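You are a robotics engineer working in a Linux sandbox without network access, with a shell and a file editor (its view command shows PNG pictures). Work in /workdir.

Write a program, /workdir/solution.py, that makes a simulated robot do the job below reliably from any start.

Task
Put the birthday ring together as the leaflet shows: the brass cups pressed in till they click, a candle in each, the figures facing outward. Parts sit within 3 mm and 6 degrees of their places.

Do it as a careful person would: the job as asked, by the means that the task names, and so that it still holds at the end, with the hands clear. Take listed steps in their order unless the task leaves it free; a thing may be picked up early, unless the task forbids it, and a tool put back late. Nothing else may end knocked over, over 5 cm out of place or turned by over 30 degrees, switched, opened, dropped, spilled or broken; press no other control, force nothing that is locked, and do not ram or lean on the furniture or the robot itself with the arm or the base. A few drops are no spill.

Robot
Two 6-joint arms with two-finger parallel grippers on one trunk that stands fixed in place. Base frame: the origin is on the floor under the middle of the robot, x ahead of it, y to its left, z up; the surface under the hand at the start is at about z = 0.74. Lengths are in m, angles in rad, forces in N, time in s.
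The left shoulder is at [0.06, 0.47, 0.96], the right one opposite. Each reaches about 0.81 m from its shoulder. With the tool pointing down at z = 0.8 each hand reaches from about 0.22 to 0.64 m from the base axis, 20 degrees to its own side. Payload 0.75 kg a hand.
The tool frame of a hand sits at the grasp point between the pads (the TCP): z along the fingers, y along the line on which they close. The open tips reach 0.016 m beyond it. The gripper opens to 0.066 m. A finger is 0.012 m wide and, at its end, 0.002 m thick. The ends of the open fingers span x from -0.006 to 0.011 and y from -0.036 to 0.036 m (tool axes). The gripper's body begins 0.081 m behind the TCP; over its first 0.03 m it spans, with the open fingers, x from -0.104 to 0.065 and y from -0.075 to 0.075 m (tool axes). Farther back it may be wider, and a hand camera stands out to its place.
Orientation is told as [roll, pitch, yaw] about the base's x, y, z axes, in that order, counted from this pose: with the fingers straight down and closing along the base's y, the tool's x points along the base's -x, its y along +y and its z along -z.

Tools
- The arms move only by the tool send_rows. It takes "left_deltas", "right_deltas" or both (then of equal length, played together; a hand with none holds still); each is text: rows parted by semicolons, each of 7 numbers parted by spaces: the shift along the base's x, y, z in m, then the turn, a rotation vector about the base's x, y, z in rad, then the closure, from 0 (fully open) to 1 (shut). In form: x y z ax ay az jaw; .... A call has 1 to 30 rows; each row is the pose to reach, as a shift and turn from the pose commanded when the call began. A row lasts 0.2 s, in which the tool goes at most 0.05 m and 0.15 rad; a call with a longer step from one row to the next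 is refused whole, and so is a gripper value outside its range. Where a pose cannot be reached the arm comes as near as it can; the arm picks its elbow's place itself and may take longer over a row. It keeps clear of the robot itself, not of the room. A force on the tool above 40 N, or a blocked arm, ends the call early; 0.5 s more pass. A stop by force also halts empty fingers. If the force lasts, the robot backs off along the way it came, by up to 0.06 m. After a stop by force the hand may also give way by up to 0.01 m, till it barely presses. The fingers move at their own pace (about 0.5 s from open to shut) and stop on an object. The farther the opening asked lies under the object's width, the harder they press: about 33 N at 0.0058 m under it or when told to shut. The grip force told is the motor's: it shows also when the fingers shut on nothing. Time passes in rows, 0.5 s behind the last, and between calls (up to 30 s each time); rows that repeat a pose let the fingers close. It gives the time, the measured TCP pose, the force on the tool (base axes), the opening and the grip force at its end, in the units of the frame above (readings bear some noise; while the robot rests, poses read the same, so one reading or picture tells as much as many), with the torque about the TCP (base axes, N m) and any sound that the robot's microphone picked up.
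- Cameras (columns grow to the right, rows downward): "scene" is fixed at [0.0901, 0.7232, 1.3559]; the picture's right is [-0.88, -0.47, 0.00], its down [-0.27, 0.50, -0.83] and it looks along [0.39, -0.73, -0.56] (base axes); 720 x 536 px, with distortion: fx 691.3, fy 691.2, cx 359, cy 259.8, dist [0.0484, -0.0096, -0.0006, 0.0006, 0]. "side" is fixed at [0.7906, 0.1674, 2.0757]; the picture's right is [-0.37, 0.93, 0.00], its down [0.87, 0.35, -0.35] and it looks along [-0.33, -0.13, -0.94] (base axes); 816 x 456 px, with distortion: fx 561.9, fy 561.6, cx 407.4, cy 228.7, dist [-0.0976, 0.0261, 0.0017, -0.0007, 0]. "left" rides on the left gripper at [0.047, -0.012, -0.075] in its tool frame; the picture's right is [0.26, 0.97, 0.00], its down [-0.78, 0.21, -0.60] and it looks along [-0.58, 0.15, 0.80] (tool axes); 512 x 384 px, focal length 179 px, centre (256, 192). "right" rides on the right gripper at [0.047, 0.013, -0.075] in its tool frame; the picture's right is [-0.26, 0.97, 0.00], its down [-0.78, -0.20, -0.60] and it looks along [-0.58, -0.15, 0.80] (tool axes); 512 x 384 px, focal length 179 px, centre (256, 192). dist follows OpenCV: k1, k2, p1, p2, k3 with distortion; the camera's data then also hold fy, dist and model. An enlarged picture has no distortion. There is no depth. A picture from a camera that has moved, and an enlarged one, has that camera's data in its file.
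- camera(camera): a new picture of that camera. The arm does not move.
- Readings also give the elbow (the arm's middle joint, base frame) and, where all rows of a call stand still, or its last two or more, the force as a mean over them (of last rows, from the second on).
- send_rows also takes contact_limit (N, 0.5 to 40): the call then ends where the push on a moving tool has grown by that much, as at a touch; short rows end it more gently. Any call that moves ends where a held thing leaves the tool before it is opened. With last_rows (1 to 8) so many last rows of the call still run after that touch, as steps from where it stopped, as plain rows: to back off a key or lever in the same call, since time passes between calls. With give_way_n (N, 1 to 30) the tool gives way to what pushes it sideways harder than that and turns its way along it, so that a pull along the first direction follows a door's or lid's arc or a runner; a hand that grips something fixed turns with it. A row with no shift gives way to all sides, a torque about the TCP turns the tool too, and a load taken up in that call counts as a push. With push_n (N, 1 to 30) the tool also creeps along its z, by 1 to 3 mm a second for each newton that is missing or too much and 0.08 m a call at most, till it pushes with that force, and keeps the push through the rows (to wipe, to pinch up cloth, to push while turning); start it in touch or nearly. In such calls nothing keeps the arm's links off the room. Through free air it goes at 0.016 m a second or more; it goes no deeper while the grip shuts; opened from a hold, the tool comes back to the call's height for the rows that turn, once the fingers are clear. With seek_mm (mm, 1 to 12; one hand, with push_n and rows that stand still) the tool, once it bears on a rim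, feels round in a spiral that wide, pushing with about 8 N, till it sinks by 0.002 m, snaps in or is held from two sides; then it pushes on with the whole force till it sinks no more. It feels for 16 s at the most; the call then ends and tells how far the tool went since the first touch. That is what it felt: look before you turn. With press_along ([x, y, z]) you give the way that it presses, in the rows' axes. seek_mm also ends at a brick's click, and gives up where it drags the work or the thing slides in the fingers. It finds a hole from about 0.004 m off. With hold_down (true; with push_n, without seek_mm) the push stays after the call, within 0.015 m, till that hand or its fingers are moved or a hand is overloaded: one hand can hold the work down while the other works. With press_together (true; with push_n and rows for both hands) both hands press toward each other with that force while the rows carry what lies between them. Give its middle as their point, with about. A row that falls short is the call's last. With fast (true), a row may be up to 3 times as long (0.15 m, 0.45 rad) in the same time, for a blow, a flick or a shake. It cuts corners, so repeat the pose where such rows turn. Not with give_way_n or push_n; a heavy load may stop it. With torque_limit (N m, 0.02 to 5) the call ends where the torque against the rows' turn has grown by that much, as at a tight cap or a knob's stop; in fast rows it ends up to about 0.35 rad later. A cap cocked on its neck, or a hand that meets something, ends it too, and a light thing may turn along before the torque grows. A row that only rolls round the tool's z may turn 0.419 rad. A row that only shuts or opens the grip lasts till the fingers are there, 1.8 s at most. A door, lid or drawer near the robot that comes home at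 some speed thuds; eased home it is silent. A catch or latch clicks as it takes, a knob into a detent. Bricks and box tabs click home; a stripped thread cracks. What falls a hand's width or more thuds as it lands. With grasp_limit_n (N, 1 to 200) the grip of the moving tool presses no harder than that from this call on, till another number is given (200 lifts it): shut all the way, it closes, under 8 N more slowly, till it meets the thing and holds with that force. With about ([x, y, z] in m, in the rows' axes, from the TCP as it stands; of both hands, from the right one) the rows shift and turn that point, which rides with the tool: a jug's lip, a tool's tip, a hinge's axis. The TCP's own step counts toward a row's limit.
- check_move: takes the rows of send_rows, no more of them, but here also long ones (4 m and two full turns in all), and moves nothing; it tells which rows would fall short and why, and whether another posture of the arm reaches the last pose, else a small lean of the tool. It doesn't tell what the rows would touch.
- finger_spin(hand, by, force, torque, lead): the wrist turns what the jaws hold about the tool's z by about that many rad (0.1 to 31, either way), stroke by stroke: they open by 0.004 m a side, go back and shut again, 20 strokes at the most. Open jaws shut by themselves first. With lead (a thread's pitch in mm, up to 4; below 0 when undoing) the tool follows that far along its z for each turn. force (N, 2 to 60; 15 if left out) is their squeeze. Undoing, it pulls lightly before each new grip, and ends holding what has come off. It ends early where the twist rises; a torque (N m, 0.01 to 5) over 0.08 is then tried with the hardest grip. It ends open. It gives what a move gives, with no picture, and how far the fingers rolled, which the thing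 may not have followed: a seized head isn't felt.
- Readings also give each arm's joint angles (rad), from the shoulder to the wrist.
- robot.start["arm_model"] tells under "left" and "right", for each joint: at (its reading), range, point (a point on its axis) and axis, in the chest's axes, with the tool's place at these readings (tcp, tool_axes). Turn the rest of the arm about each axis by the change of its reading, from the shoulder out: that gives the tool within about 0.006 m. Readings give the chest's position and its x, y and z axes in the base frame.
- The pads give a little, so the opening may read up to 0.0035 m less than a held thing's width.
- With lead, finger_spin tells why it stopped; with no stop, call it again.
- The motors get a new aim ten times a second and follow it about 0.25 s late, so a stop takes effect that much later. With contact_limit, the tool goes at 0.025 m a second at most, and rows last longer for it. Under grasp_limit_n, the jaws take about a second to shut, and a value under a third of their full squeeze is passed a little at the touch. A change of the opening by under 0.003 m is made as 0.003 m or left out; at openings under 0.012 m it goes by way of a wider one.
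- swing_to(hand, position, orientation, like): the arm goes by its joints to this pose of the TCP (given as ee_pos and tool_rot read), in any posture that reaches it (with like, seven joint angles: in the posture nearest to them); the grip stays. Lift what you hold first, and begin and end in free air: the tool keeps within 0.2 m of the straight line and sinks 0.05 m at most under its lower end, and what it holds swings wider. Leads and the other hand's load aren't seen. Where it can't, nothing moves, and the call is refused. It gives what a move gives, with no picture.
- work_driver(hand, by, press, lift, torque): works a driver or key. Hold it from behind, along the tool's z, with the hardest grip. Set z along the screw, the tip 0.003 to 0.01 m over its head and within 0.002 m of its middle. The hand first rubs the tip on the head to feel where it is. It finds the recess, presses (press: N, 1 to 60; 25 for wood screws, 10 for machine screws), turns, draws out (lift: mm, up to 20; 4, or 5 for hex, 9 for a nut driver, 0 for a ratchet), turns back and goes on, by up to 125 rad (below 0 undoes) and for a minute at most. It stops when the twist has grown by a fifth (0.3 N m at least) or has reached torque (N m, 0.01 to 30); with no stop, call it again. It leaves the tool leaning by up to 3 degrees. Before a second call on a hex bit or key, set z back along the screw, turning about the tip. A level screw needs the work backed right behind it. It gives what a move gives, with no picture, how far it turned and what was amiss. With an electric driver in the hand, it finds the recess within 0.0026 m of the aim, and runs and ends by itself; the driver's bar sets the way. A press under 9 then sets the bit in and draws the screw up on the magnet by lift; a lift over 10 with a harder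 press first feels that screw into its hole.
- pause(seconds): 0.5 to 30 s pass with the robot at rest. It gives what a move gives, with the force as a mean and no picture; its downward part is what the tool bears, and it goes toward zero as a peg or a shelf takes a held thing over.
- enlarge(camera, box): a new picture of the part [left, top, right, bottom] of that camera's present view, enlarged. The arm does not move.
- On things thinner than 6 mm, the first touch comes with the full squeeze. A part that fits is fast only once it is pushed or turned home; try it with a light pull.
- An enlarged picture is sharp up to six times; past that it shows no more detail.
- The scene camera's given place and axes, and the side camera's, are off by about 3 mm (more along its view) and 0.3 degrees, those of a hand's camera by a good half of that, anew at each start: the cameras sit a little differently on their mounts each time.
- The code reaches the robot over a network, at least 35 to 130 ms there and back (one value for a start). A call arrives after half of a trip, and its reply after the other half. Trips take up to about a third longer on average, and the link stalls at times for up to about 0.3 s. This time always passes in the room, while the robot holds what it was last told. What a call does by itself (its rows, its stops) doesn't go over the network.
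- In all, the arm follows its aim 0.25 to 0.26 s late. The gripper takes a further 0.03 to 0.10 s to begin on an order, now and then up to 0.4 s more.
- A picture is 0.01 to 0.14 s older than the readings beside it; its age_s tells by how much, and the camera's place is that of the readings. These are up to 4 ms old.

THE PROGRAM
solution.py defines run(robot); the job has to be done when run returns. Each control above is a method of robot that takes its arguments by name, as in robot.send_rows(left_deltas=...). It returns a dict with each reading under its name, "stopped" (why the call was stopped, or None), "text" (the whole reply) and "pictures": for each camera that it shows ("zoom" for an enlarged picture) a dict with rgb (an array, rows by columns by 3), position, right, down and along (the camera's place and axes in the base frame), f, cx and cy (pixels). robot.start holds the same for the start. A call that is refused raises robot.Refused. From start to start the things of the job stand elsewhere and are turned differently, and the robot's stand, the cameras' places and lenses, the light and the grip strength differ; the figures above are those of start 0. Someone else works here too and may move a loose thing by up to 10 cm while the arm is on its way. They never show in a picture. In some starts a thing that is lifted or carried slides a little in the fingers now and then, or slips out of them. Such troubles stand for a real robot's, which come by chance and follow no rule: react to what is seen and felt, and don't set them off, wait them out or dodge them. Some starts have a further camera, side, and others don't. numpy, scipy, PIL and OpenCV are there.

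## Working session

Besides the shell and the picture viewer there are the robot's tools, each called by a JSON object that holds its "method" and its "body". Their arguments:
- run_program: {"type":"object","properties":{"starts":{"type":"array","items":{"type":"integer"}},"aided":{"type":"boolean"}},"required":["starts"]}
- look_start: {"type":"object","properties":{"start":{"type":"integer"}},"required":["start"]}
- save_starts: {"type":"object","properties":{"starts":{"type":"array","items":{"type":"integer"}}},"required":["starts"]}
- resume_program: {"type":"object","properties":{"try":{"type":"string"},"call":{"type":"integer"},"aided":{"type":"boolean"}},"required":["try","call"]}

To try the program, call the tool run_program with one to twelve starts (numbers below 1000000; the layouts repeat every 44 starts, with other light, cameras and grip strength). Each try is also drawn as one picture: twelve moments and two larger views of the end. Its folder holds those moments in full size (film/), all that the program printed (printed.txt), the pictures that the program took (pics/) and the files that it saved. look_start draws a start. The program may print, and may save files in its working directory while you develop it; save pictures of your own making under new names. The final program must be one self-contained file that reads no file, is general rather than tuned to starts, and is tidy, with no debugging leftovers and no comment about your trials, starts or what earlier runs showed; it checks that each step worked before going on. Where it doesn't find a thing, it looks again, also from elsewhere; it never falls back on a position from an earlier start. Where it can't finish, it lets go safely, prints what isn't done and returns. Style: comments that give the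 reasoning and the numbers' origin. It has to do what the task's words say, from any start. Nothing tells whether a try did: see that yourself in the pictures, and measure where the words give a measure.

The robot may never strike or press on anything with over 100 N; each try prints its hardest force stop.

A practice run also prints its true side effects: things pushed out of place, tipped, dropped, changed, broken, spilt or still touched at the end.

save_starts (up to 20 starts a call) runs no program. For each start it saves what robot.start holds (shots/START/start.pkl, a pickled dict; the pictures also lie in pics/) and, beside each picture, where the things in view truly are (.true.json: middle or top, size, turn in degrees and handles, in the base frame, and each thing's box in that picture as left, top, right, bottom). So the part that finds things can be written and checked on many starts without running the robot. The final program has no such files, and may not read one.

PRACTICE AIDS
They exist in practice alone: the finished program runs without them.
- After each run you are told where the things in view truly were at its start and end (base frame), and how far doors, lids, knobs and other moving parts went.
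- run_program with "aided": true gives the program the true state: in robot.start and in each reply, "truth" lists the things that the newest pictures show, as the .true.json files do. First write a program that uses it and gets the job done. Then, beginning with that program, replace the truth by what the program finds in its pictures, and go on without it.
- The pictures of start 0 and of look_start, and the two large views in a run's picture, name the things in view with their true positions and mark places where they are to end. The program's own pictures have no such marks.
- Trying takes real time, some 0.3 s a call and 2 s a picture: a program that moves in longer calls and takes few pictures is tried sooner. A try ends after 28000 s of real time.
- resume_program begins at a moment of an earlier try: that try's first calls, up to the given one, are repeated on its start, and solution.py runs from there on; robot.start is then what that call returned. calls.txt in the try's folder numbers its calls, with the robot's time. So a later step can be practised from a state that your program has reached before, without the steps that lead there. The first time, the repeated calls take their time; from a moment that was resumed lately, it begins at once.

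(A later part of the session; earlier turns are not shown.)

View /tmp/a.png

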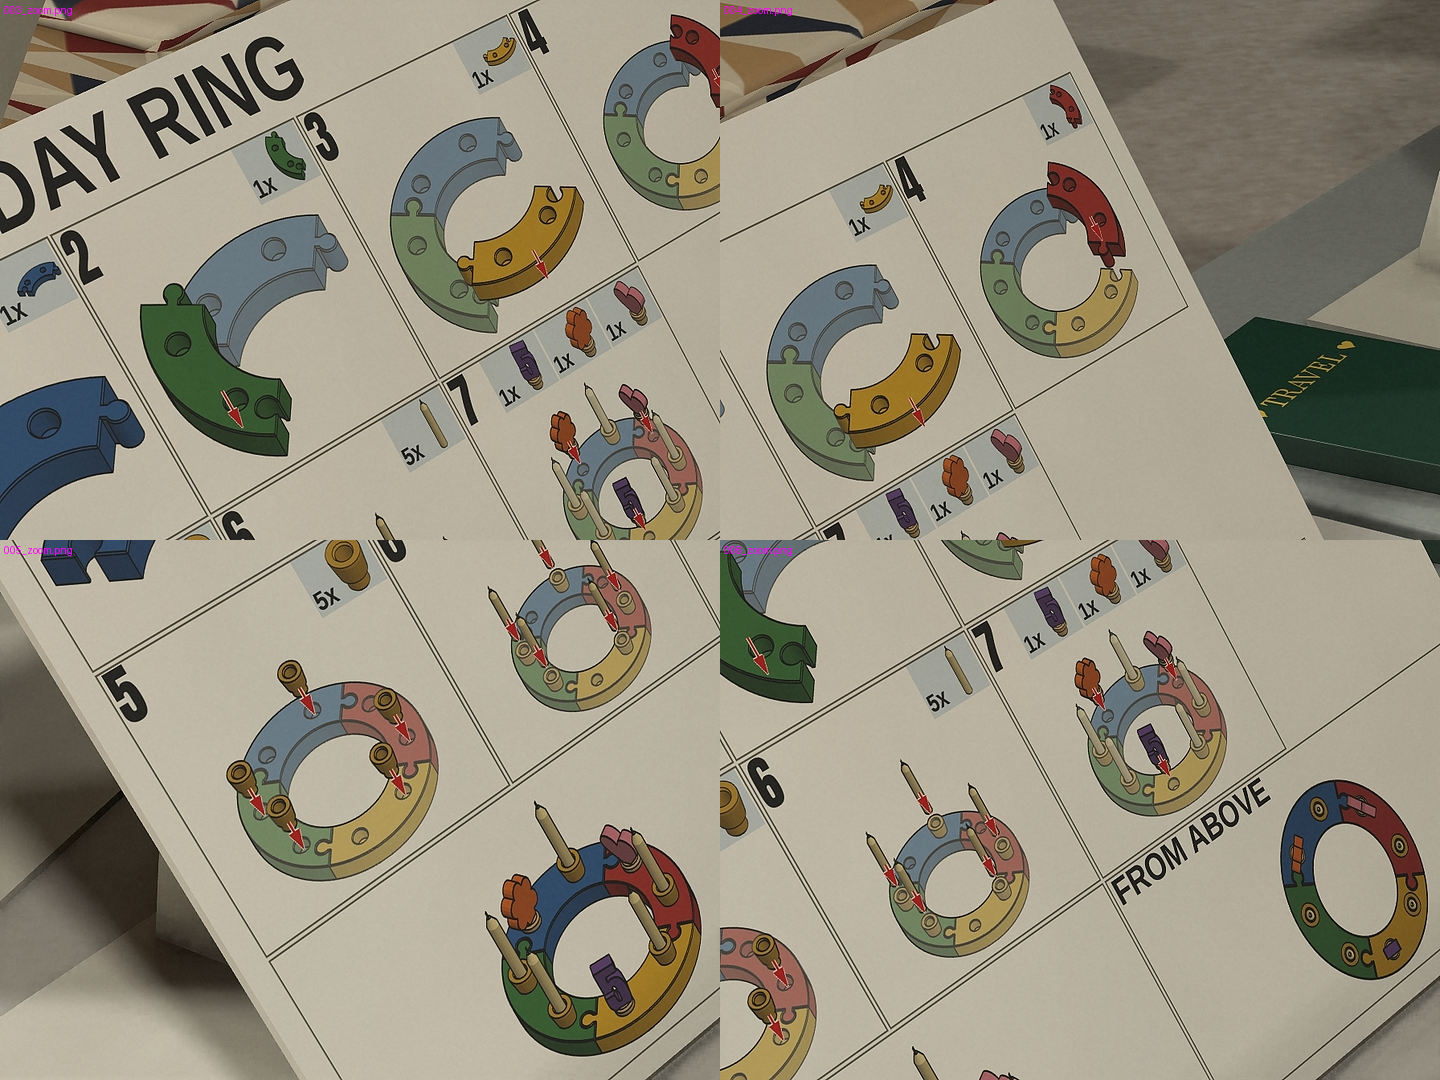

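View /tmp/b.png

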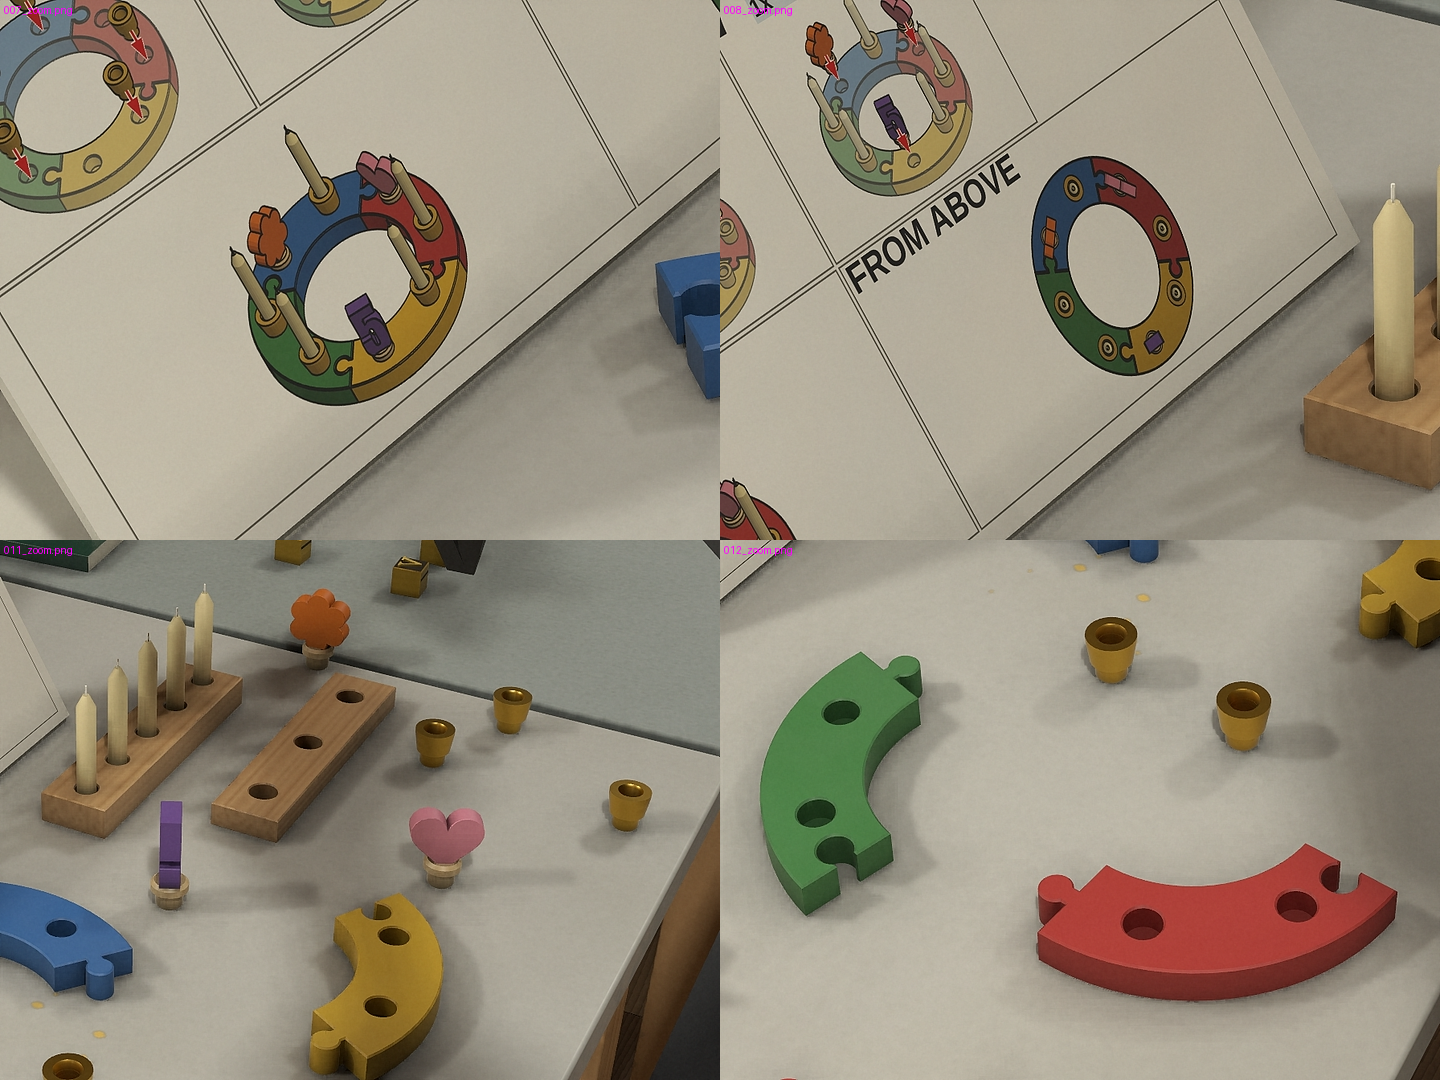

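```bash
cd /workdir; cat > tools/truth.py <<'E'
import json,glob
def things(s):
    out=[]
    for f in sorted(glob.glob(f'/workdir/shots/{s}/pics/*.true.json')):
        for t in json.load(open(f))['things']:
            if not any(u['name']==t['name'] and u['centre']==t['centre'] for u in out): out.append(t)
    return out
E
python3 - <<'E'
import sys; sys.path.insert(0,'tools')
from truth import *
import os,collections
for s in list(range(48))+[88,89]:
    T=things(s)
    c=collections.Counter(t['name'] for t in T)
    print(s,'side' if os.path.exists(f'shots/{s}/pics/000_side.png') else '-',list(c.values()),[k for k in c if k not in ('ring quarter','birthday candle','heart figure','flower figure','five figure','brass candle cup')],[(t['name'],t['tilt'],t['centre']) for t in T if t['tilt']>0 or abs(t['foot_top_z'][0]-0.74)>0.006])
E
```

```text
0 side [4, 5, 1, 1, 1, 4] [] []
1 side [4, 5, 1, 1, 1, 4] [] []
2 side [4, 5, 1, 1, 1, 4] [] []
3 side [4, 5, 1, 1, 1, 4] [] []
4 side [4, 5, 1, 1, 1, 4] [] []
5 side [4, 5, 1, 1, 1, 4] [] []
6 side [4, 5, 1, 1, 1, 4] [] []
7 side [4, 5, 1, 1, 1, 4] [] []
8 side [4, 5, 1, 1, 1, 4] [] []
9 side [4, 5, 1, 1, 1, 4] [] []
10 side [4, 5, 1, 1, 1, 4] [] [('flower figure', 97, [0.39, -0.278, 0.749])]
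11 side [4, 5, 1, 1, 1, 4] [] []
12 side [4, 5, 1, 1, 1, 4] [] []
13 side [4, 5, 1, 1, 1, 4] [] []
14 side [4, 5, 1, 1, 1, 4] [] []
15 side [4, 5, 1, 1, 1, 4] [] []
16 side [4, 5, 1, 1, 1, 4] [] []
17 side [4, 5, 1, 1, 1, 4] [] []
18 side [4, 5, 1, 1, 1, 4] [] []
19 side [4, 5, 1, 1, 1, 4] [] []
20 side [4, 5, 1, 1, 1, 4] [] []
21 side [4, 5, 1, 1, 1, 4] [] []
22 side [4, 5, 1, 1, 1, 4] [] []
23 side [4, 5, 1, 1, 1, 4] [] []
24 side [4, 5, 1, 1, 1, 4] [] [('heart figure', 99, [0.57, -0.279, 0.75])]
25 side [4, 5, 1, 1, 1, 4] [] []
26 side [4, 5, 1, 1, 1, 4] [] []
27 side [4, 5, 1, 1, 1, 4] [] []
28 side [4, 5, 1, 1, 1, 4] [] []
29 side [4, 5, 1, 1, 1, 4] [] []
30 side [4, 5, 1, 1, 1, 4] [] []
31 side [4, 5, 1, 1, 1, 4] [] []
32 side [4, 5, 1, 1, 1, 4] [] []
33 side [4, 5, 1, 1, 1, 4] [] []
34 side [4, 5, 1, 1, 1, 4] [] []
35 side [4, 5, 1, 1, 1, 4] [] []
36 side [4, 5, 1, 1, 1, 4] [] []
37 side [4, 5, 1, 1, 1, 4] [] []
38 side [4, 5, 1, 1, 1, 4] [] []
39 side [4, 5, 1, 1, 1, 4] [] []
40 side [4, 5, 1, 1, 1, 4] [] []
41 side [4, 5, 1, 1, 1, 4] [] []
42 side [4, 5, 1, 1, 1, 4] [] []
43 side [4, 5, 1, 1, 1, 4] [] []
44 side [4, 5, 1, 1, 1, 4] [] []
45 side [4, 5, 1, 1, 1, 4] [] []
46 side [4, 5, 1, 1, 1, 4] [] []
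47 side [4, 5, 1, 1, 1, 4] [] []
88 side [4, 5, 1, 1, 1, 4] [] []
89 side [4, 5, 1, 1, 1, 4] [] []
```

```bash
cd /workdir; python3 - <<'E'
import sys; sys.path.insert(0,'tools')
from truth import *
import numpy as np, cv2
S=600
def px(p): return (int((0.45-p[1])*S*0.68),int((0.80-p[0])*S*0.68))
tiles=[]
for s in range(44):
    im=np.full((270,380,3),255,np.uint8)
    for x in np.arange(0.2,0.8,0.1): cv2.line(im,px((x,0.45)),px((x,-0.5)),(225,225,225),1)
    for y in np.arange(-0.4,0.45,0.1): cv2.line(im,px((0.1,y)),px((0.8,y)),(225,225,225) if abs(y)>0.01 else (150,150,150),1)
    q=0
    for t in things(s):
        c=np.array(t['centre'][:2]);a=np.radians(t['yaw']);R=np.array([[np.cos(a),-np.sin(a)],[np.sin(a),np.cos(a)]])
        col={'ring quarter':(0,150,0),'birthday candle':(120,120,120),'heart figure':(180,100,255),'flower figure':(0,100,255),'five figure':(200,0,120),'brass candle cup':(0,170,200)}.get(t['name'],(0,0,0))
        if t['name'] in('birthday candle','brass candle cup'):
            cv2.circle(im,px(c),int(t['size'][0]/2*S*.68),col,-1)
        else:
            h=np.array(t['size'][:2])/2
            pts=np.array([px(c+R@(h*k)) for k in ([1,1],[1,-1],[-1,-1],[-1,1])])
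            cv2.polylines(im,[pts],True,col,2)
    cv2.putText(im,str(s),(5,20),0,0.7,(0,0,0),2); cv2.rectangle(im,(0,0),(379,269),(0,0,0),1)
    tiles.append(im)
tiles+= [tiles[0]*0]*4
for g in range(2):
    cv2.imwrite(f'/tmp/lay{g}.png',np.vstack([np.hstack(tiles[g*24+r*4:g*24+r*4+4]) for r in range(6)]))
E
```

```text
(no output)
```

View /tmp/lay0.png

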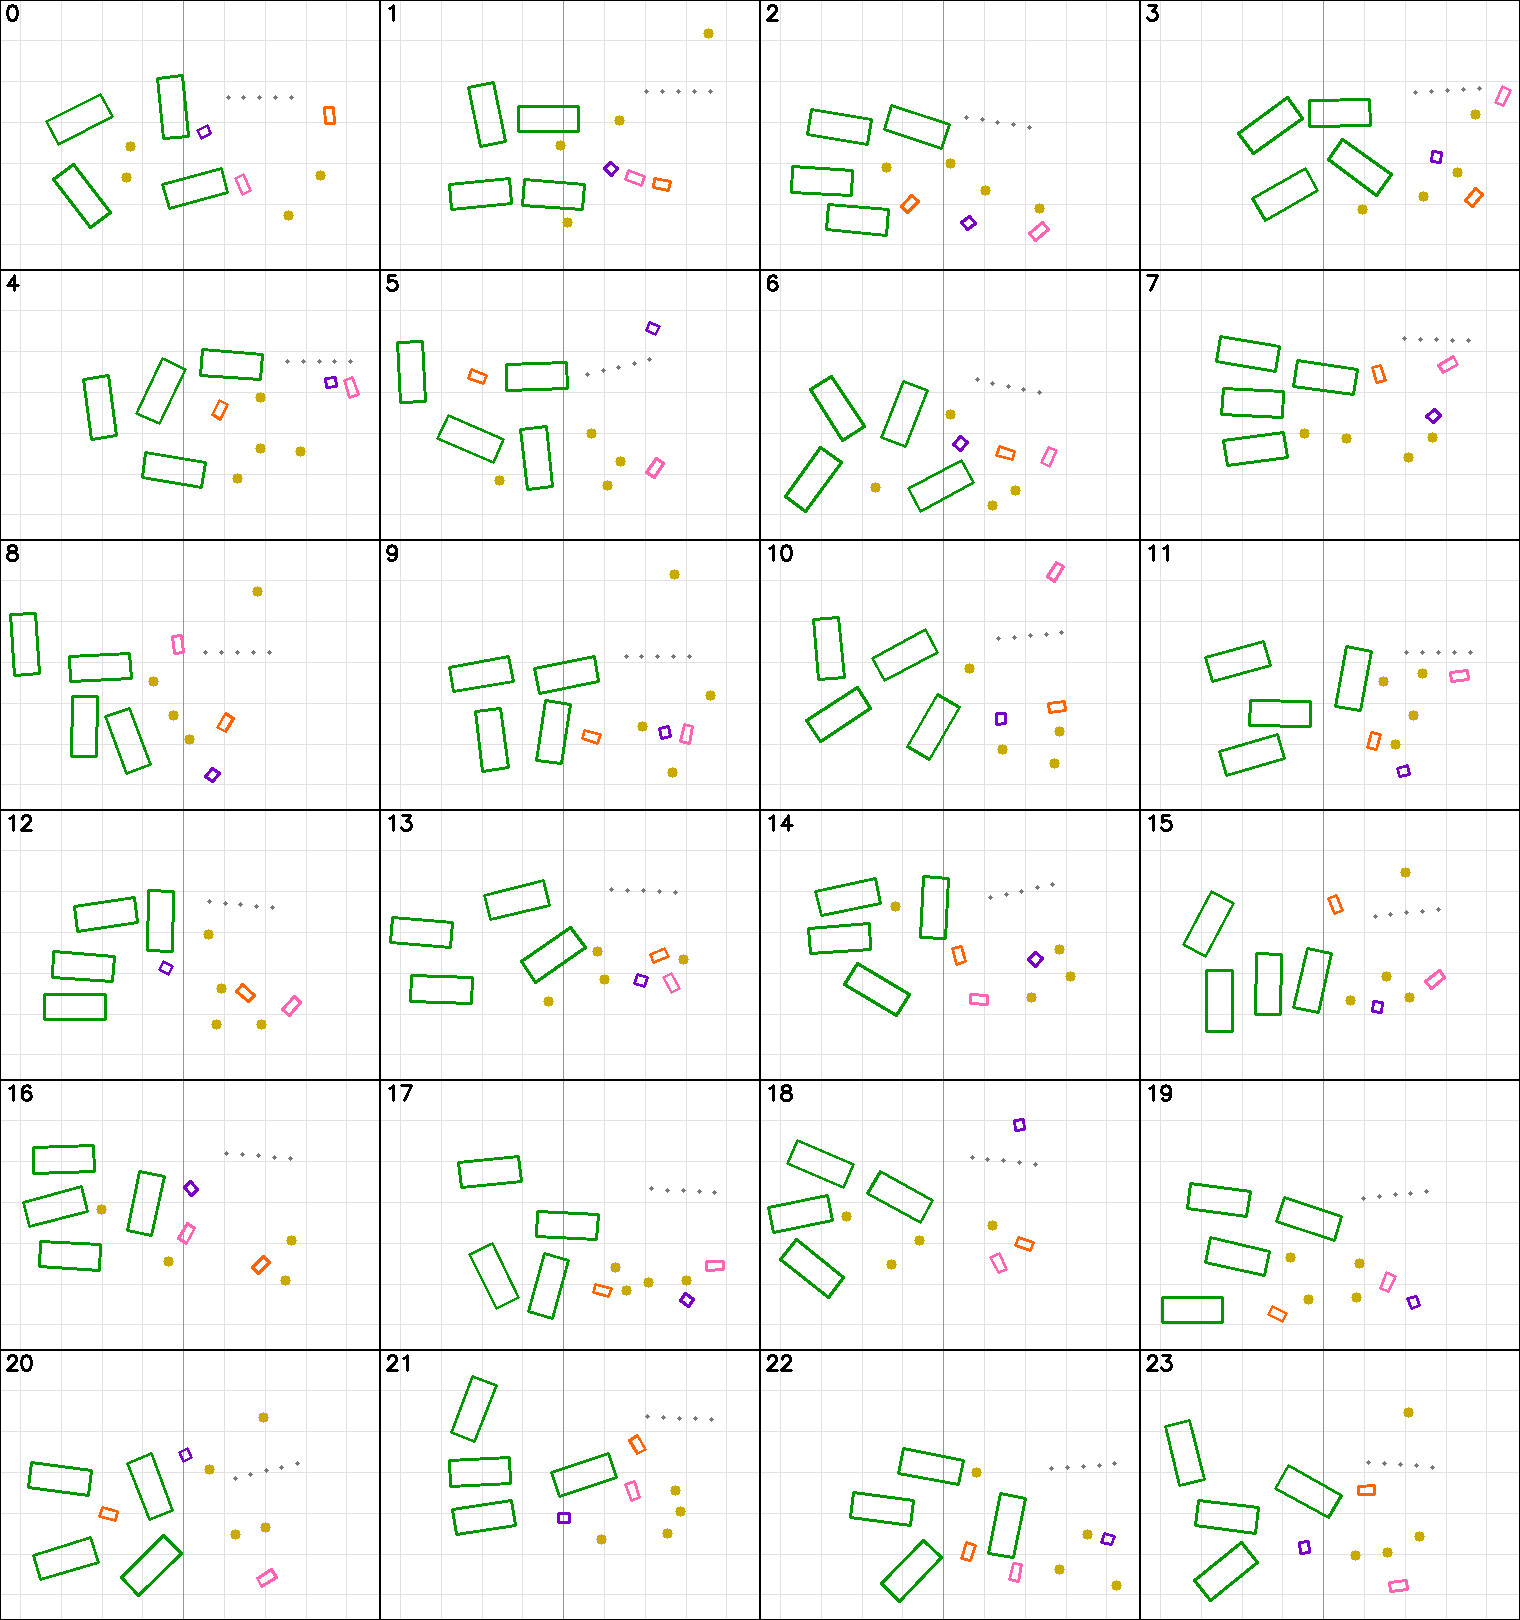

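View /tmp/lay1.png

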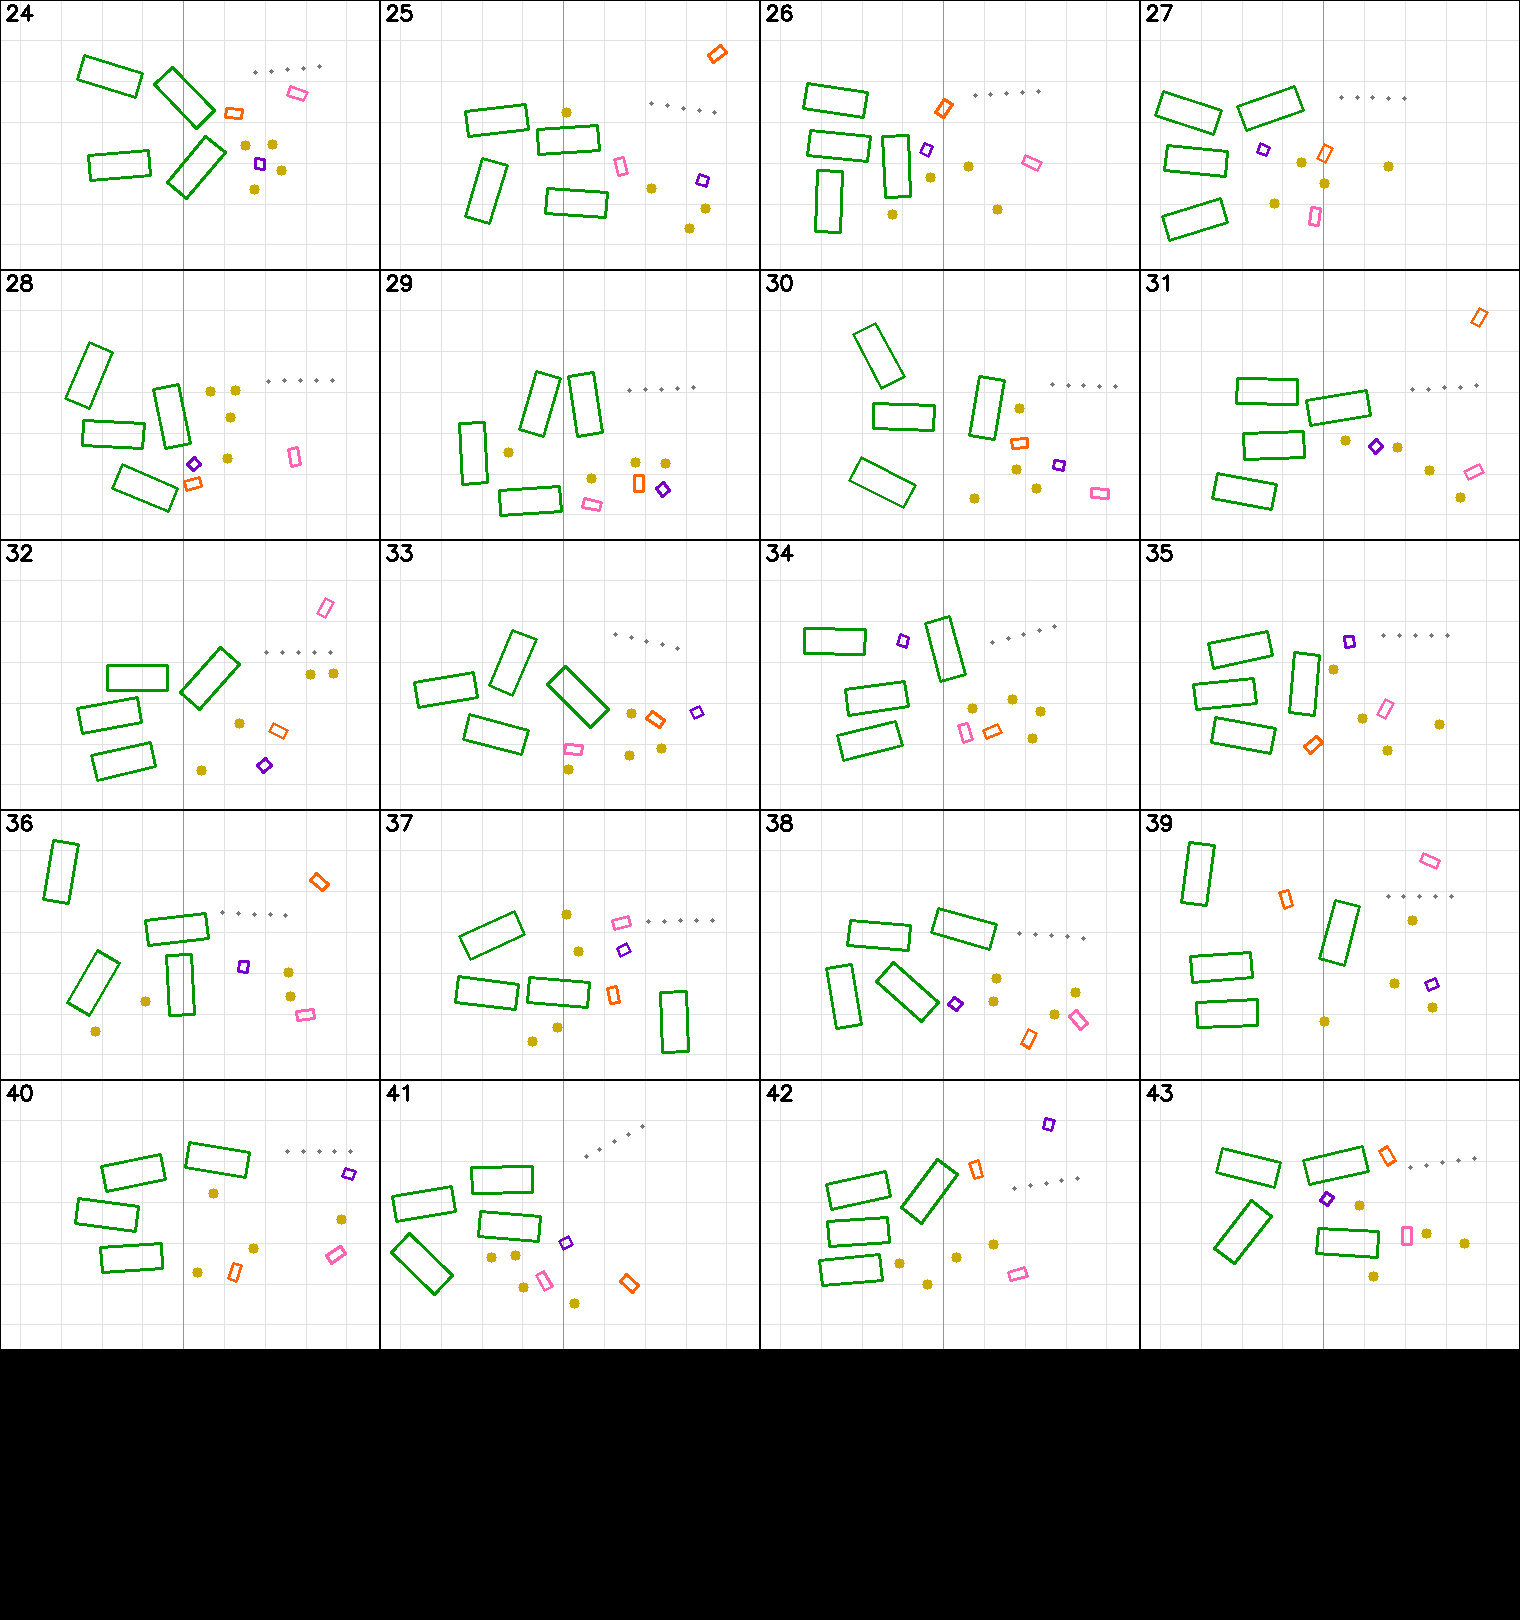

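```bash
cd /workdir; python3 - <<'E'
import sys; sys.path.insert(0,'tools')
from truth import *
import numpy as np, pickle
for s in range(44):
    T=things(s)
    out=[]
    for t in T:
        c=np.array(t['centre'])
        dl=np.hypot(c[0]-.06,c[1]-.47); dr=np.hypot(c[0]-.06,c[1]+.47)
        if min(dl,dr)>0.62 : out.append((t['name'][:6],t['centre'][:2],round(dl,2),round(dr,2)))
    print(s,[o for o in out if o[0]!='birthd'], max([o[3] for o in out if o[0]=='birthd']+[0]))
for a,b in((0,44),(0,88),(1,45),(1,89)):
    A,B=things(a),things(b)
    print(a,b,max(np.abs(np.array(x['centre'])-y['centre']).max() for x,y in zip(A,B)), [pickle.load(open(f'shots/{k}/start.pkl','rb'))['pictures']['scene']['position'] for k in (a,b)])
E
```

```text
0 [('ring q', [0.537, 0.026], np.float64(0.65), np.float64(0.69))] 0
1 [('ring q', [0.508, 0.037], np.float64(0.62), np.float64(0.68)), ('brass ', [0.717, -0.355], np.float64(1.05), np.float64(0.67))] 0
2 [] 0
3 [('ring q', [0.523, -0.04], np.float64(0.69), np.float64(0.63))] 0
4 [] 0
5 [('ring q', [0.539, 0.066], np.float64(0.63), np.float64(0.72)), ('five f', [0.656, -0.218], np.float64(0.91), np.float64(0.65))] 0.63
6 [] 0
7 [('ring q', [0.536, -0.005], np.float64(0.67), np.float64(0.67))] 0.63
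8 [('heart ', [0.544, 0.013], np.float64(0.67), np.float64(0.68)), ('brass ', [0.674, -0.18], np.float64(0.89), np.float64(0.68))] 0.62
9 [('brass ', [0.716, -0.271], np.float64(0.99), np.float64(0.69))] 0
10 [('heart ', [0.722, -0.274], np.float64(1.0), np.float64(0.69))] 0
11 [] 0
12 [('ring q', [0.528, 0.057], np.float64(0.62), np.float64(0.7))] 0.66
13 [('ring q', [0.579, 0.114], np.float64(0.63), np.float64(0.78))] 0.65
14 [('ring q', [0.561, 0.022], np.float64(0.67), np.float64(0.7))] 0.63
15 [('flower', [0.568, -0.029], np.float64(0.71), np.float64(0.67)), ('brass ', [0.646, -0.2], np.float64(0.89), np.float64(0.65))] 0
16 [('five f', [0.534, -0.018], np.float64(0.68), np.float64(0.65))] 0.67
17 [] 0
18 [('five f', [0.69, -0.186], np.float64(0.91), np.float64(0.69))] 0.68
19 [] 0
20 [('five f', [0.543, -0.004], np.float64(0.68), np.float64(0.67)), ('brass ', [0.634, -0.197], np.float64(0.88), np.float64(0.64))] 0
21 [('ring q', [0.656, 0.22], np.float64(0.65), np.float64(0.91))] 0.63
22 [('ring q', [0.514, 0.031], np.float64(0.63), np.float64(0.68))] 0
23 [('brass ', [0.647, -0.209], np.float64(0.9), np.float64(0.64))] 0
24 [('ring q', [0.56, -0.003], np.float64(0.69), np.float64(0.68)), ('ring q', [0.613, 0.18], np.float64(0.62), np.float64(0.85))] 0.63
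25 [('brass ', [0.525, -0.008], np.float64(0.67), np.float64(0.66))] 0
26 [('flower', [0.534, -0.001], np.float64(0.67), np.float64(0.67))] 0.64
27 [] 0.66
28 [] 0
29 [] 0
30 [] 0
31 [('flower', [0.683, -0.382], np.float64(1.06), np.float64(0.63))] 0
32 [] 0
33 [] 0
34 [('ring q', [0.533, -0.004], np.float64(0.67), np.float64(0.66))] 0
35 [('five f', [0.551, -0.063], np.float64(0.72), np.float64(0.64))] 0
36 [('ring q', [0.507, 0.016], np.float64(0.64), np.float64(0.66))] 0
37 [('brass ', [0.543, -0.008], np.float64(0.68), np.float64(0.67))] 0
38 [] 0
39 [('heart ', [0.675, -0.261], np.float64(0.96), np.float64(0.65)), ('flower', [0.581, 0.091], np.float64(0.64), np.float64(0.77))] 0
40 [('ring q', [0.604, -0.083], np.float64(0.78), np.float64(0.67))] 0
41 [] 0.69
42 [('ring q', [0.527, 0.035], np.float64(0.64), np.float64(0.69)), ('flower', [0.58, -0.08], np.float64(0.76), np.float64(0.65)), ('five f', [0.691, -0.258], np.float64(0.96), np.float64(0.67))] 0
43 [('ring q', [0.59, -0.031], np.float64(0.73), np.float64(0.69)), ('flower', [0.614, -0.157], np.float64(0.84), np.float64(0.64)), ('five f', [0.508, -0.008], np.float64(0.66), np.float64(0.64))] 0
0 44 0.0 [array([0.0901, 0.7232, 1.3559]), array([0.8182, 0.3343, 1.6038])]
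0 88 0.0 [array([0.0901, 0.7232, 1.3559]), array([0.1919, 0.7223, 1.4046])]
1 45 0.0010000000000000009 [array([ 0.9155, -0.6279,  1.4276]), array([ 0.9874, -0.6902,  1.8608])]
1 89 0.0 [array([ 0.9155, -0.6279,  1.4276]), array([0.1553, 0.7136, 1.4485])]
```

```bash
cd /workdir; cat > solution.py <<'E'
import numpy as np, os, time, pickle, sys
from scipy.spatial.transform import Rotation as Rot
def rows(L): return "; ".join(" ".join(f"{v:.5f}" for v in r) for r in L)
def run(robot):
    print(os.getcwd(), os.listdir('.'), os.cpu_count(), os.path.exists('/workdir/tools'), sys.version)
    t=time.time()
    def go(d,n=1,hold=0,**k):
        nonlocal t
        L=[list(np.array(d)*(i+1)/n)+[0] for i in range(n)]; L+= [L[-1]]*hold
        r=robot.send_rows(right_deltas=rows(L),**k)
        cmd[:]+=np.array(d)
        print(np.round(cmd[:3]*1000,1), 'err',np.round((np.array(r['right_ee_pos'])-cmd[:3])*1000,1), r['right_tool_rot'], r['right_ft_force'], r['time'], list(r.get('pictures',{})), round(time.time()-t,2)); t=time.time()
        return r
    cmd=np.array(list(robot.start['right_ee_pos'])+[0,0,0])
    r=go([0,0,0,0,0,0])
    print(r['text']); print(r.keys())
    go([0.05,0.05,-0.2,0,0,0],6)
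    go([0,0,0,0,0,0],3)
    for ax in range(3):
        for sg in (1,-1):
            for i in range(7):
                d=np.zeros(6); d[ax]=0.002*sg
                go(d)
    r=robot.check_move(right_deltas="0.4 0 -0.1 0 0 0 0"); print(r['text'])
    r=robot.camera(camera='right'); print(r['text'], r.keys(), time.time()-t); t=time.time()
    r=robot.enlarge(camera='right',box=[192,144,320,240]); print(r['text'],r.keys(), r['pictures']['zoom']['rgb'].shape, time.time()-t); t=time.time()
    r=robot.enlarge(camera='right',box=[0,0,512,384]); print(r['text'], r['pictures']['zoom']['rgb'].shape, time.time()-t); t=time.time()
    r=robot.pause(seconds=1); print(r['text'], time.time()-t)
E
```

```text
(no output)
```

{"method": "run_program", "body": {"starts": [0]}}

```text
start 0: the program ran to its end; ended at 39 s after 50 calls; force stops 0; side effects: none; picture: runs/005_start0/film.png
truly, at the start (base frame, m): ring quarter middle [0.537, 0.026, 0.749], turned -174.0 degrees; ring quarter middle [0.508, 0.255, 0.749], turned -63.0 degrees; ring quarter middle [0.338, -0.029, 0.749], turned 105.0 degrees; ring quarter middle [0.32, 0.249, 0.749], turned 37.0 degrees; birthday candle middle [0.562, -0.109, 0.785], turned 180.0 degrees; birthday candle middle [0.562, -0.148, 0.785], turned 180.0 degrees; birthday candle middle [0.562, -0.187, 0.785], turned 180.0 degrees; birthday candle middle [0.562, -0.226, 0.785], turned 180.0 degrees; birthday candle middle [0.562, -0.265, 0.785], turned 180.0 degrees; heart figure middle [0.348, -0.146, 0.764], turned 26.0 degrees; flower figure middle [0.517, -0.357, 0.768], turned 3.0 degrees; five figure middle [0.476, -0.051, 0.771], turned -64.0 degrees; brass candle cup middle [0.44, 0.129, 0.752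], turned 69.0 degrees; brass candle cup middle [0.364, 0.139, 0.752], turned -6.0 degrees; brass candle cup middle [0.271, -0.258, 0.752], turned 144.0 degrees; brass candle cup middle [0.371, -0.336, 0.752], turned -170.0 degrees
truly, at the end (base frame, m): ring quarter middle [0.537, 0.026, 0.749], turned -174.0 degrees; ring quarter middle [0.508, 0.255, 0.749], turned -63.0 degrees; ring quarter middle [0.338, -0.029, 0.749], turned 105.0 degrees; ring quarter middle [0.32, 0.249, 0.749], turned 37.0 degrees; birthday candle middle [0.562, -0.109, 0.785], turned 180.0 degrees; birthday candle middle [0.562, -0.148, 0.785], turned 180.0 degrees; birthday candle middle [0.562, -0.187, 0.785], turned 180.0 degrees; birthday candle middle [0.562, -0.226, 0.785], turned 180.0 degrees; birthday candle middle [0.562, -0.265, 0.785], turned 180.0 degrees; heart figure middle [0.348, -0.146, 0.764], turned 26.0 degrees; flower figure middle [0.517, -0.357, 0.768], turned 3.0 degrees; five figure middle [0.476, -0.051, 0.771], turned -64.0 degrees; brass candle cup middle [0.44, 0.129, 0.752], turned 69.0 degrees; brass candle cup middle [0.364, 0.139, 0.752], turned -6.0 degrees; brass candle cup middle [0.271, -0.258, 0.752], turned 144.0 degrees; brass candle cup middle [0.371, -0.336, 0.752], turned -170.0 degrees
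0.0] [8.3, 10.1, -4.3] 27.8 [] 0.33
[ 352.7 -133.3  889.7] err [ -3.5  -3.1 -13.3] [-0.023, 0.022, 0.0] [6.1, 8.0, -6.6] 28.6 [] 0.59
[ 352.7 -133.3  891.7] err [ -3.7  -3.4 -14.8] [-0.023, 0.024, 0.0] [7.3, 9.4, -7.6] 29.4 [] 0.33
[ 352.7 -133.3  893.7] err [ -4.3  -3.9 -15.9] [-0.024, 0.026, 0.0] [3.4, 4.1, -7.3] 30.2 [] 0.33
[ 352.7 -133.3  895.7] err [ -4.8  -4.5 -16.5] [-0.026, 0.026, 0.0] [3.2, 3.3, -8.5] 31.0 [] 0.33
[ 352.7 -133.3  897.7] err [ -5.2  -5.2 -17. ] [-0.029, 0.03, 0.0] [0.2, 0.5, -9.3] 31.8 [] 0.34
[ 352.7 -133.3  895.7] err [ -5.1  -5.1 -14.6] [-0.028, 0.028, 0.0] [5.9, 6.8, -5.1] 32.6 [] 0.34
[ 352.7 -133.3  893.7] err [ -4.7  -5.  -12.5] [-0.026, 0.028, 0.0] [7.3, 8.3, -2.5] 33.4 [] 0.33
[ 352.7 -133.3  891.7] err [ -4.   -4.  -10.6] [-0.021, 0.022, 0.0] [11.9, 13.9, -1.6] 34.2 [] 0.61
[ 352.7 -133.3  889.7] err [-3.4 -3.5 -8.3] [-0.018, 0.019, 0.0] [12.0, 12.9, -0.1] 35.0 [] 0.34
[ 352.7 -133.3  887.7] err [-3.4 -3.5 -7.4] [-0.016, 0.018, 0.0] [11.4, 12.8, 0.1] 35.8 [] 0.35
[ 352.7 -133.3  885.7] err [-3.3 -3.3 -5.5] [-0.016, 0.018, 0.0] [10.6, 12.5, 0.6] 36.6 [] 0.34
[ 352.7 -133.3  883.7] err [-2.6 -2.3 -3.7] [-0.01, 0.012, 0.0] [8.7, 8.6, 1.8] 37.4 [] 0.34
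right hand would fall short: row 1 (row 1: joint 2 at its end (1 is at the shoulder); short by 0.201 m and 0.0 rad; no clear posture reaches the last pose from here)
taken dict_keys(['stopped', 'text', 'taken', 'pictures']) 0.45869922637939453
4.00 times; it has an f, cx and cy of its own dict_keys(['stopped', 'text', '4.00 times; it has an f, cx and cy of its own', 'pictures']) (384, 512, 3) 0.28508615493774414
1.00 times; it has an f, cx and cy of its own (384, 512, 3) 0.2923007011413574
time: 39.3
left_ee_pos: [0.2764, 0.0902, 1.0823]
left_tool_rot: [0.01, 0.005, 0.0]
left_ft_force: [-0.5, -0.4, -0.3]
left_mean force: [-0.18, -0.08, 0.45]
left_ft_torque: [0.0, 0.02, -0.02]
left_gripper_width: 0.0661
left_finger_force: 0.1
left_joint angles: [1.054, 0.295, 0.0, 1.101, 0.0, 1.758, 1.052]
left_elbow: [0.1309, 0.3448, 1.2302]
right_ee_pos: [0.3499, -0.1358, 0.8798]
right_tool_rot: [-0.01, 0.012, 0.0]
right_ft_force: [6.5, 6.1, 1.9]
right_mean force: [7.51, 7.99, 1.8]
right_ft_torque: [-0.32, 0.27, 0.06]
right_gripper_width: 0.0661
right_finger_force: 0.0
right_joint angles: [0.855, 0.415, 0.0, 1.606, 0.003, 1.136, 0.852]
right_elbow: [0.1751, -0.337, 1.21]
chest position: [0.0001, -0.0001, 0.96]
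chest axes: [[1.0, 0.0, 0.0], [0.0, 1.0, 0.0], [0.0, 0.0, 1.0]] 0.6210615634918213
```

```bash
cd /workdir; cat $(ls -d runs/* | tail -1)/printed.txt
```

```text
/workdir/runs/005_start0 ['.link', 'solution.py', 'printed.txt', 'pics'] 2 True 3.13.15 (main, Aug  5 2026, 12:25:43) [GCC 15.3.0]
[ 302.7 -183.3 1083.7] err [0.1 0.2 0. ] [-0.005, 0.007, 0.0] [-1.4, -1.7, -2.2] 0.8 [] 0.35
time: 0.8
left_ee_pos: [0.2758, 0.0907, 1.082]
left_tool_rot: [0.014, 0.007, 0.0]
left_ft_force: [0.1, -0.3, 0.1]
left_mean force: [-3.39, 6.06, -4.38]
left_ft_torque: [0.27, 0.07, -0.01]
left_gripper_width: 0.0661
left_finger_force: 0.1
left_joint angles: [1.054, 0.295, 0.0, 1.103, 0.0, 1.761, 1.052]
left_elbow: [0.1309, 0.3448, 1.2302]
right_ee_pos: [0.3028, -0.1831, 1.0837]
right_tool_rot: [-0.005, 0.007, 0.0]
right_ft_force: [-1.4, -1.7, -2.2]
right_mean force: [-1.57, -1.89, -1.74]
right_ft_torque: [0.0, -0.12, -0.01]
right_gripper_width: 0.0661
right_finger_force: 0.1
right_joint angles: [0.867, 0.065, 0.0, 1.414, 0.002, 1.674, 0.866]
right_elbow: [0.111, -0.41, 1.256]
right joints allow a turn about the tool's z of: [2.094, -3.84]
chest position: [0.0001, -0.0001, 0.96]
chest axes: [[1.0, 0.0, 0.0], [0.0, 1.0, 0.0], [0.0, 0.0, 1.0]]
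dict_keys(['stopped', 'text', 'time', 'left_ee_pos', 'left_tool_rot', 'left_ft_force', 'left_mean force', 'left_ft_torque', 'left_gripper_width', 'left_finger_force', 'left_joint angles', 'left_elbow', 'right_ee_pos', 'right_tool_rot', 'right_ft_force', 'right_mean force', 'right_ft_torque', 'right_gripper_width', 'right_finger_force', 'right_joint angles', 'right_elbow', "right joints allow a turn about the tool's z of", 'chest position', 'chest axes', 'pictures'])
[ 352.7 -133.3  883.7] err [-2.6 -1.3  7.8] [0.003, 0.0, 0.002] [1.0, 1.3, 5.1] 2.7 [] 0.78
[ 352.7 -133.3  883.7] err [-2.5 -1.2  6.1] [0.003, 0.0, 0.002] [0.4, 0.4, 6.0] 3.9 [] 0.47
[ 354.7 -133.3  883.7] err [-3.8 -2.3  4.6] [0.001, 0.002, 0.002] [-4.5, -4.2, 3.8] 4.7 [] 0.36
[ 356.7 -133.3  883.7] err [-4.6 -3.4  2.6] [-0.002, 0.005, 0.001] [-11.1, -12.1, -0.6] 5.5 [] 0.34
[ 358.7 -133.3  883.7] err [-4.6 -3.4  2.2] [-0.002, 0.005, 0.001] [-14.3, -13.3, -1.8] 6.2 [] 0.61
[ 360.7 -133.3  883.7] err [-4.2 -3.5  2. ] [0.0, 0.004, 0.001] [-13.8, -13.2, -2.0] 7.2 [] 0.39
[ 362.7 -133.3  883.7] err [-3.9 -4.3  1.5] [-0.002, 0.004, 0.0] [-14.2, -13.1, -2.2] 8.0 [] 0.34
[ 364.7 -133.3  883.7] err [-4.5 -3.1  1.1] [-0.002, 0.004, 0.0] [-13.1, -14.4, -1.4] 8.8 [] 0.33
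[ 366.7 -133.3  883.7] err [-4.  -3.7  0.4] [-0.002, 0.005, 0.0] [-12.9, -13.3, -1.8] 9.6 [] 0.34
[ 364.7 -133.3  883.7] err [-1.7 -3.5  0.4] [-0.002, 0.005, 0.0] [-6.1, -8.1, 0.2] 10.4 [] 0.33
[ 362.7 -133.3  883.7] err [-0.4 -3.   0.6] [-0.002, 0.005, 0.0] [-0.2, 0.2, 0.2] 11.2 [] 0.33
[ 360.7 -133.3  883.7] err [ 0.8 -3.  -0. ] [-0.003, 0.007, 0.0] [8.2, 6.1, 3.2] 11.9 [] 0.6
[ 358.7 -133.3  883.7] err [ 0.  -3.1 -1.6] [-0.007, 0.01, 0.002] [7.4, 8.6, 3.3] 12.8 [] 0.34
[ 356.7 -133.3  883.7] err [ 0.1 -2.7 -3.1] [-0.008, 0.01, 0.002] [9.2, 9.0, 2.4] 13.6 [] 0.35
[ 354.7 -133.3  883.7] err [-0.1 -2.6 -4.1] [-0.012, 0.014, 0.002] [10.1, 10.1, 1.5] 14.4 [] 0.35
[ 352.7 -133.3  883.7] err [-0.5 -2.7 -6.2] [-0.014, 0.016, 0.002] [11.4, 11.8, 0.0] 15.2 [] 0.34
[ 352.7 -131.3  883.7] err [-1.2 -4.6 -6. ] [-0.014, 0.016, 0.002] [5.9, 5.1, -1.1] 16.0 [] 0.34
[ 352.7 -129.3  883.7] err [-1.9 -5.7 -6.1] [-0.014, 0.016, 0.0] [-1.4, -2.2, -3.4] 16.8 [] 0.33
[ 352.7 -127.3  883.7] err [-3.2 -6.4 -5.9] [-0.014, 0.016, 0.0] [-7.5, -9.3, -4.3] 17.6 [] 0.62
[ 352.7 -125.3  883.7] err [-3.6 -5.6 -4. ] [-0.011, 0.012, 0.0] [-8.6, -11.4, -3.8] 18.4 [] 0.33
[ 352.7 -123.3  883.7] err [-2.9 -5.  -1.1] [-0.005, 0.009, 0.0] [-9.0, -13.7, -2.9] 19.1 [] 0.33
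[ 352.7 -121.3  883.7] err [-2.5 -5.4  0.3] [-0.003, 0.005, 0.0] [-11.5, -14.1, -2.8] 19.9 [] 0.33
[ 352.7 -119.3  883.7] err [-2.4 -4.8  1.6] [-0.002, 0.004, 0.0] [-12.1, -15.3, -2.7] 20.7 [] 0.36
[ 352.7 -121.3  883.7] err [-2.3 -2.6  1.7] [0.0, 0.004, 0.002] [-6.7, -7.8, -0.1] 21.5 [] 0.33
[ 352.7 -123.3  883.7] err [-2.2 -0.6  1.6] [-0.002, 0.004, 0.002] [0.7, 1.1, 2.0] 22.3 [] 0.33
[ 352.7 -125.3  883.7] err [-2.6  0.4  0.5] [-0.004, 0.005, 0.0] [5.3, 7.3, 4.7] 23.1 [] 0.6
[ 352.7 -127.3  883.7] err [-2.1  0.5 -0.5] [-0.005, 0.009, 0.0] [7.2, 8.9, 3.9] 23.9 [] 0.33
[ 352.7 -129.3  883.7] err [-2.2 -0.3 -2.7] [-0.01, 0.012, 0.0] [7.8, 10.3, 2.6] 24.7 [] 0.35
[ 352.7 -131.3  883.7] err [-2.1 -0.5 -4.3] [-0.014, 0.015, 0.0] [9.6, 11.8, 1.3] 25.5 [] 0.33
[ 352.7 -133.3  883.7] err [-2.8 -1.6 -7.1] [-0.017, 0.019, 0.0] [10.7, 13.9, -1.1] 26.3 [] 0.34
[ 352.7 -133.3  885.7] err [-3.  -2.  -9.6] [-0.017, 0.019, 0.0] [10.1, 10.9, -2.0] 27.1 [] 0.34
[ 352.7 -133.3  887.7] err [ -3.   -2.1 -11.5] [-0.017, 0.019, 0.0] [8.3, 10.1, -4.3] 27.8 [] 0.33
[ 352.7 -133.3  889.7] err [ -3.5  -3.1 -13.3] [-0.023, 0.022, 0.0] [6.1, 8.0, -6.6] 28.6 [] 0.59
[ 352.7 -133.3  891.7] err [ -3.7  -3.4 -14.8] [-0.023, 0.024, 0.0] [7.3, 9.4, -7.6] 29.4 [] 0.33
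[ 352.7 -133.3  893.7] err [ -4.3  -3.9 -15.9] [-0.024, 0.026, 0.0] [3.4, 4.1, -7.3] 30.2 [] 0.33
[ 352.7 -133.3  895.7] err [ -4.8  -4.5 -16.5] [-0.026, 0.026, 0.0] [3.2, 3.3, -8.5] 31.0 [] 0.33
[ 352.7 -133.3  897.7] err [ -5.2  -5.2 -17. ] [-0.029, 0.03, 0.0] [0.2, 0.5, -9.3] 31.8 [] 0.34
[ 352.7 -133.3  895.7] err [ -5.1  -5.1 -14.6] [-0.028, 0.028, 0.0] [5.9, 6.8, -5.1] 32.6 [] 0.34
[ 352.7 -133.3  893.7] err [ -4.7  -5.  -12.5] [-0.026, 0.028, 0.0] [7.3, 8.3, -2.5] 33.4 [] 0.33
[ 352.7 -133.3  891.7] err [ -4.   -4.  -10.6] [-0.021, 0.022, 0.0] [11.9, 13.9, -1.6] 34.2 [] 0.61
[ 352.7 -133.3  889.7] err [-3.4 -3.5 -8.3] [-0.018, 0.019, 0.0] [12.0, 12.9, -0.1] 35.0 [] 0.34
[ 352.7 -133.3  887.7] err [-3.4 -3.5 -7.4] [-0.016, 0.018, 0.0] [11.4, 12.8, 0.1] 35.8 [] 0.35
[ 352.7 -133.3  885.7] err [-3.3 -3.3 -5.5] [-0.016, 0.018, 0.0] [10.6, 12.5, 0.6] 36.6 [] 0.34
[ 352.7 -133.3  883.7] err [-2.6 -2.3 -3.7] [-0.01, 0.012, 0.0] [8.7, 8.6, 1.8] 37.4 [] 0.34
right hand would fall short: row 1 (row 1: joint 2 at its end (1 is at the shoulder); short by 0.201 m and 0.0 rad; no clear posture reaches the last pose from here)
taken dict_keys(['stopped', 'text', 'taken', 'pictures']) 0.45869922637939453
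4.00 times; it has an f, cx and cy of its own dict_keys(['stopped', 'text', '4.00 times; it has an f, cx and cy of its own', 'pictures']) (384, 512, 3) 0.28508615493774414
1.00 times; it has an f, cx and cy of its own (384, 512, 3) 0.2923007011413574
time: 39.3
left_ee_pos: [0.2764, 0.0902, 1.0823]
left_tool_rot: [0.01, 0.005, 0.0]
left_ft_force: [-0.5, -0.4, -0.3]
left_mean force: [-0.18, -0.08, 0.45]
left_ft_torque: [0.0, 0.02, -0.02]
left_gripper_width: 0.0661
left_finger_force: 0.1
left_joint angles: [1.054, 0.295, 0.0, 1.101, 0.0, 1.758, 1.052]
left_elbow: [0.1309, 0.3448, 1.2302]
right_ee_pos: [0.3499, -0.1358, 0.8798]
right_tool_rot: [-0.01, 0.012, 0.0]
right_ft_force: [6.5, 6.1, 1.9]
right_mean force: [7.51, 7.99, 1.8]
right_ft_torque: [-0.32, 0.27, 0.06]
right_gripper_width: 0.0661
right_finger_force: 0.0
right_joint angles: [0.855, 0.415, 0.0, 1.606, 0.003, 1.136, 0.852]
right_elbow: [0.1751, -0.337, 1.21]
chest position: [0.0001, -0.0001, 0.96]
chest axes: [[1.0, 0.0, 0.0], [0.0, 1.0, 0.0], [0.0, 0.0, 1.0]] 0.6210615634918213
```

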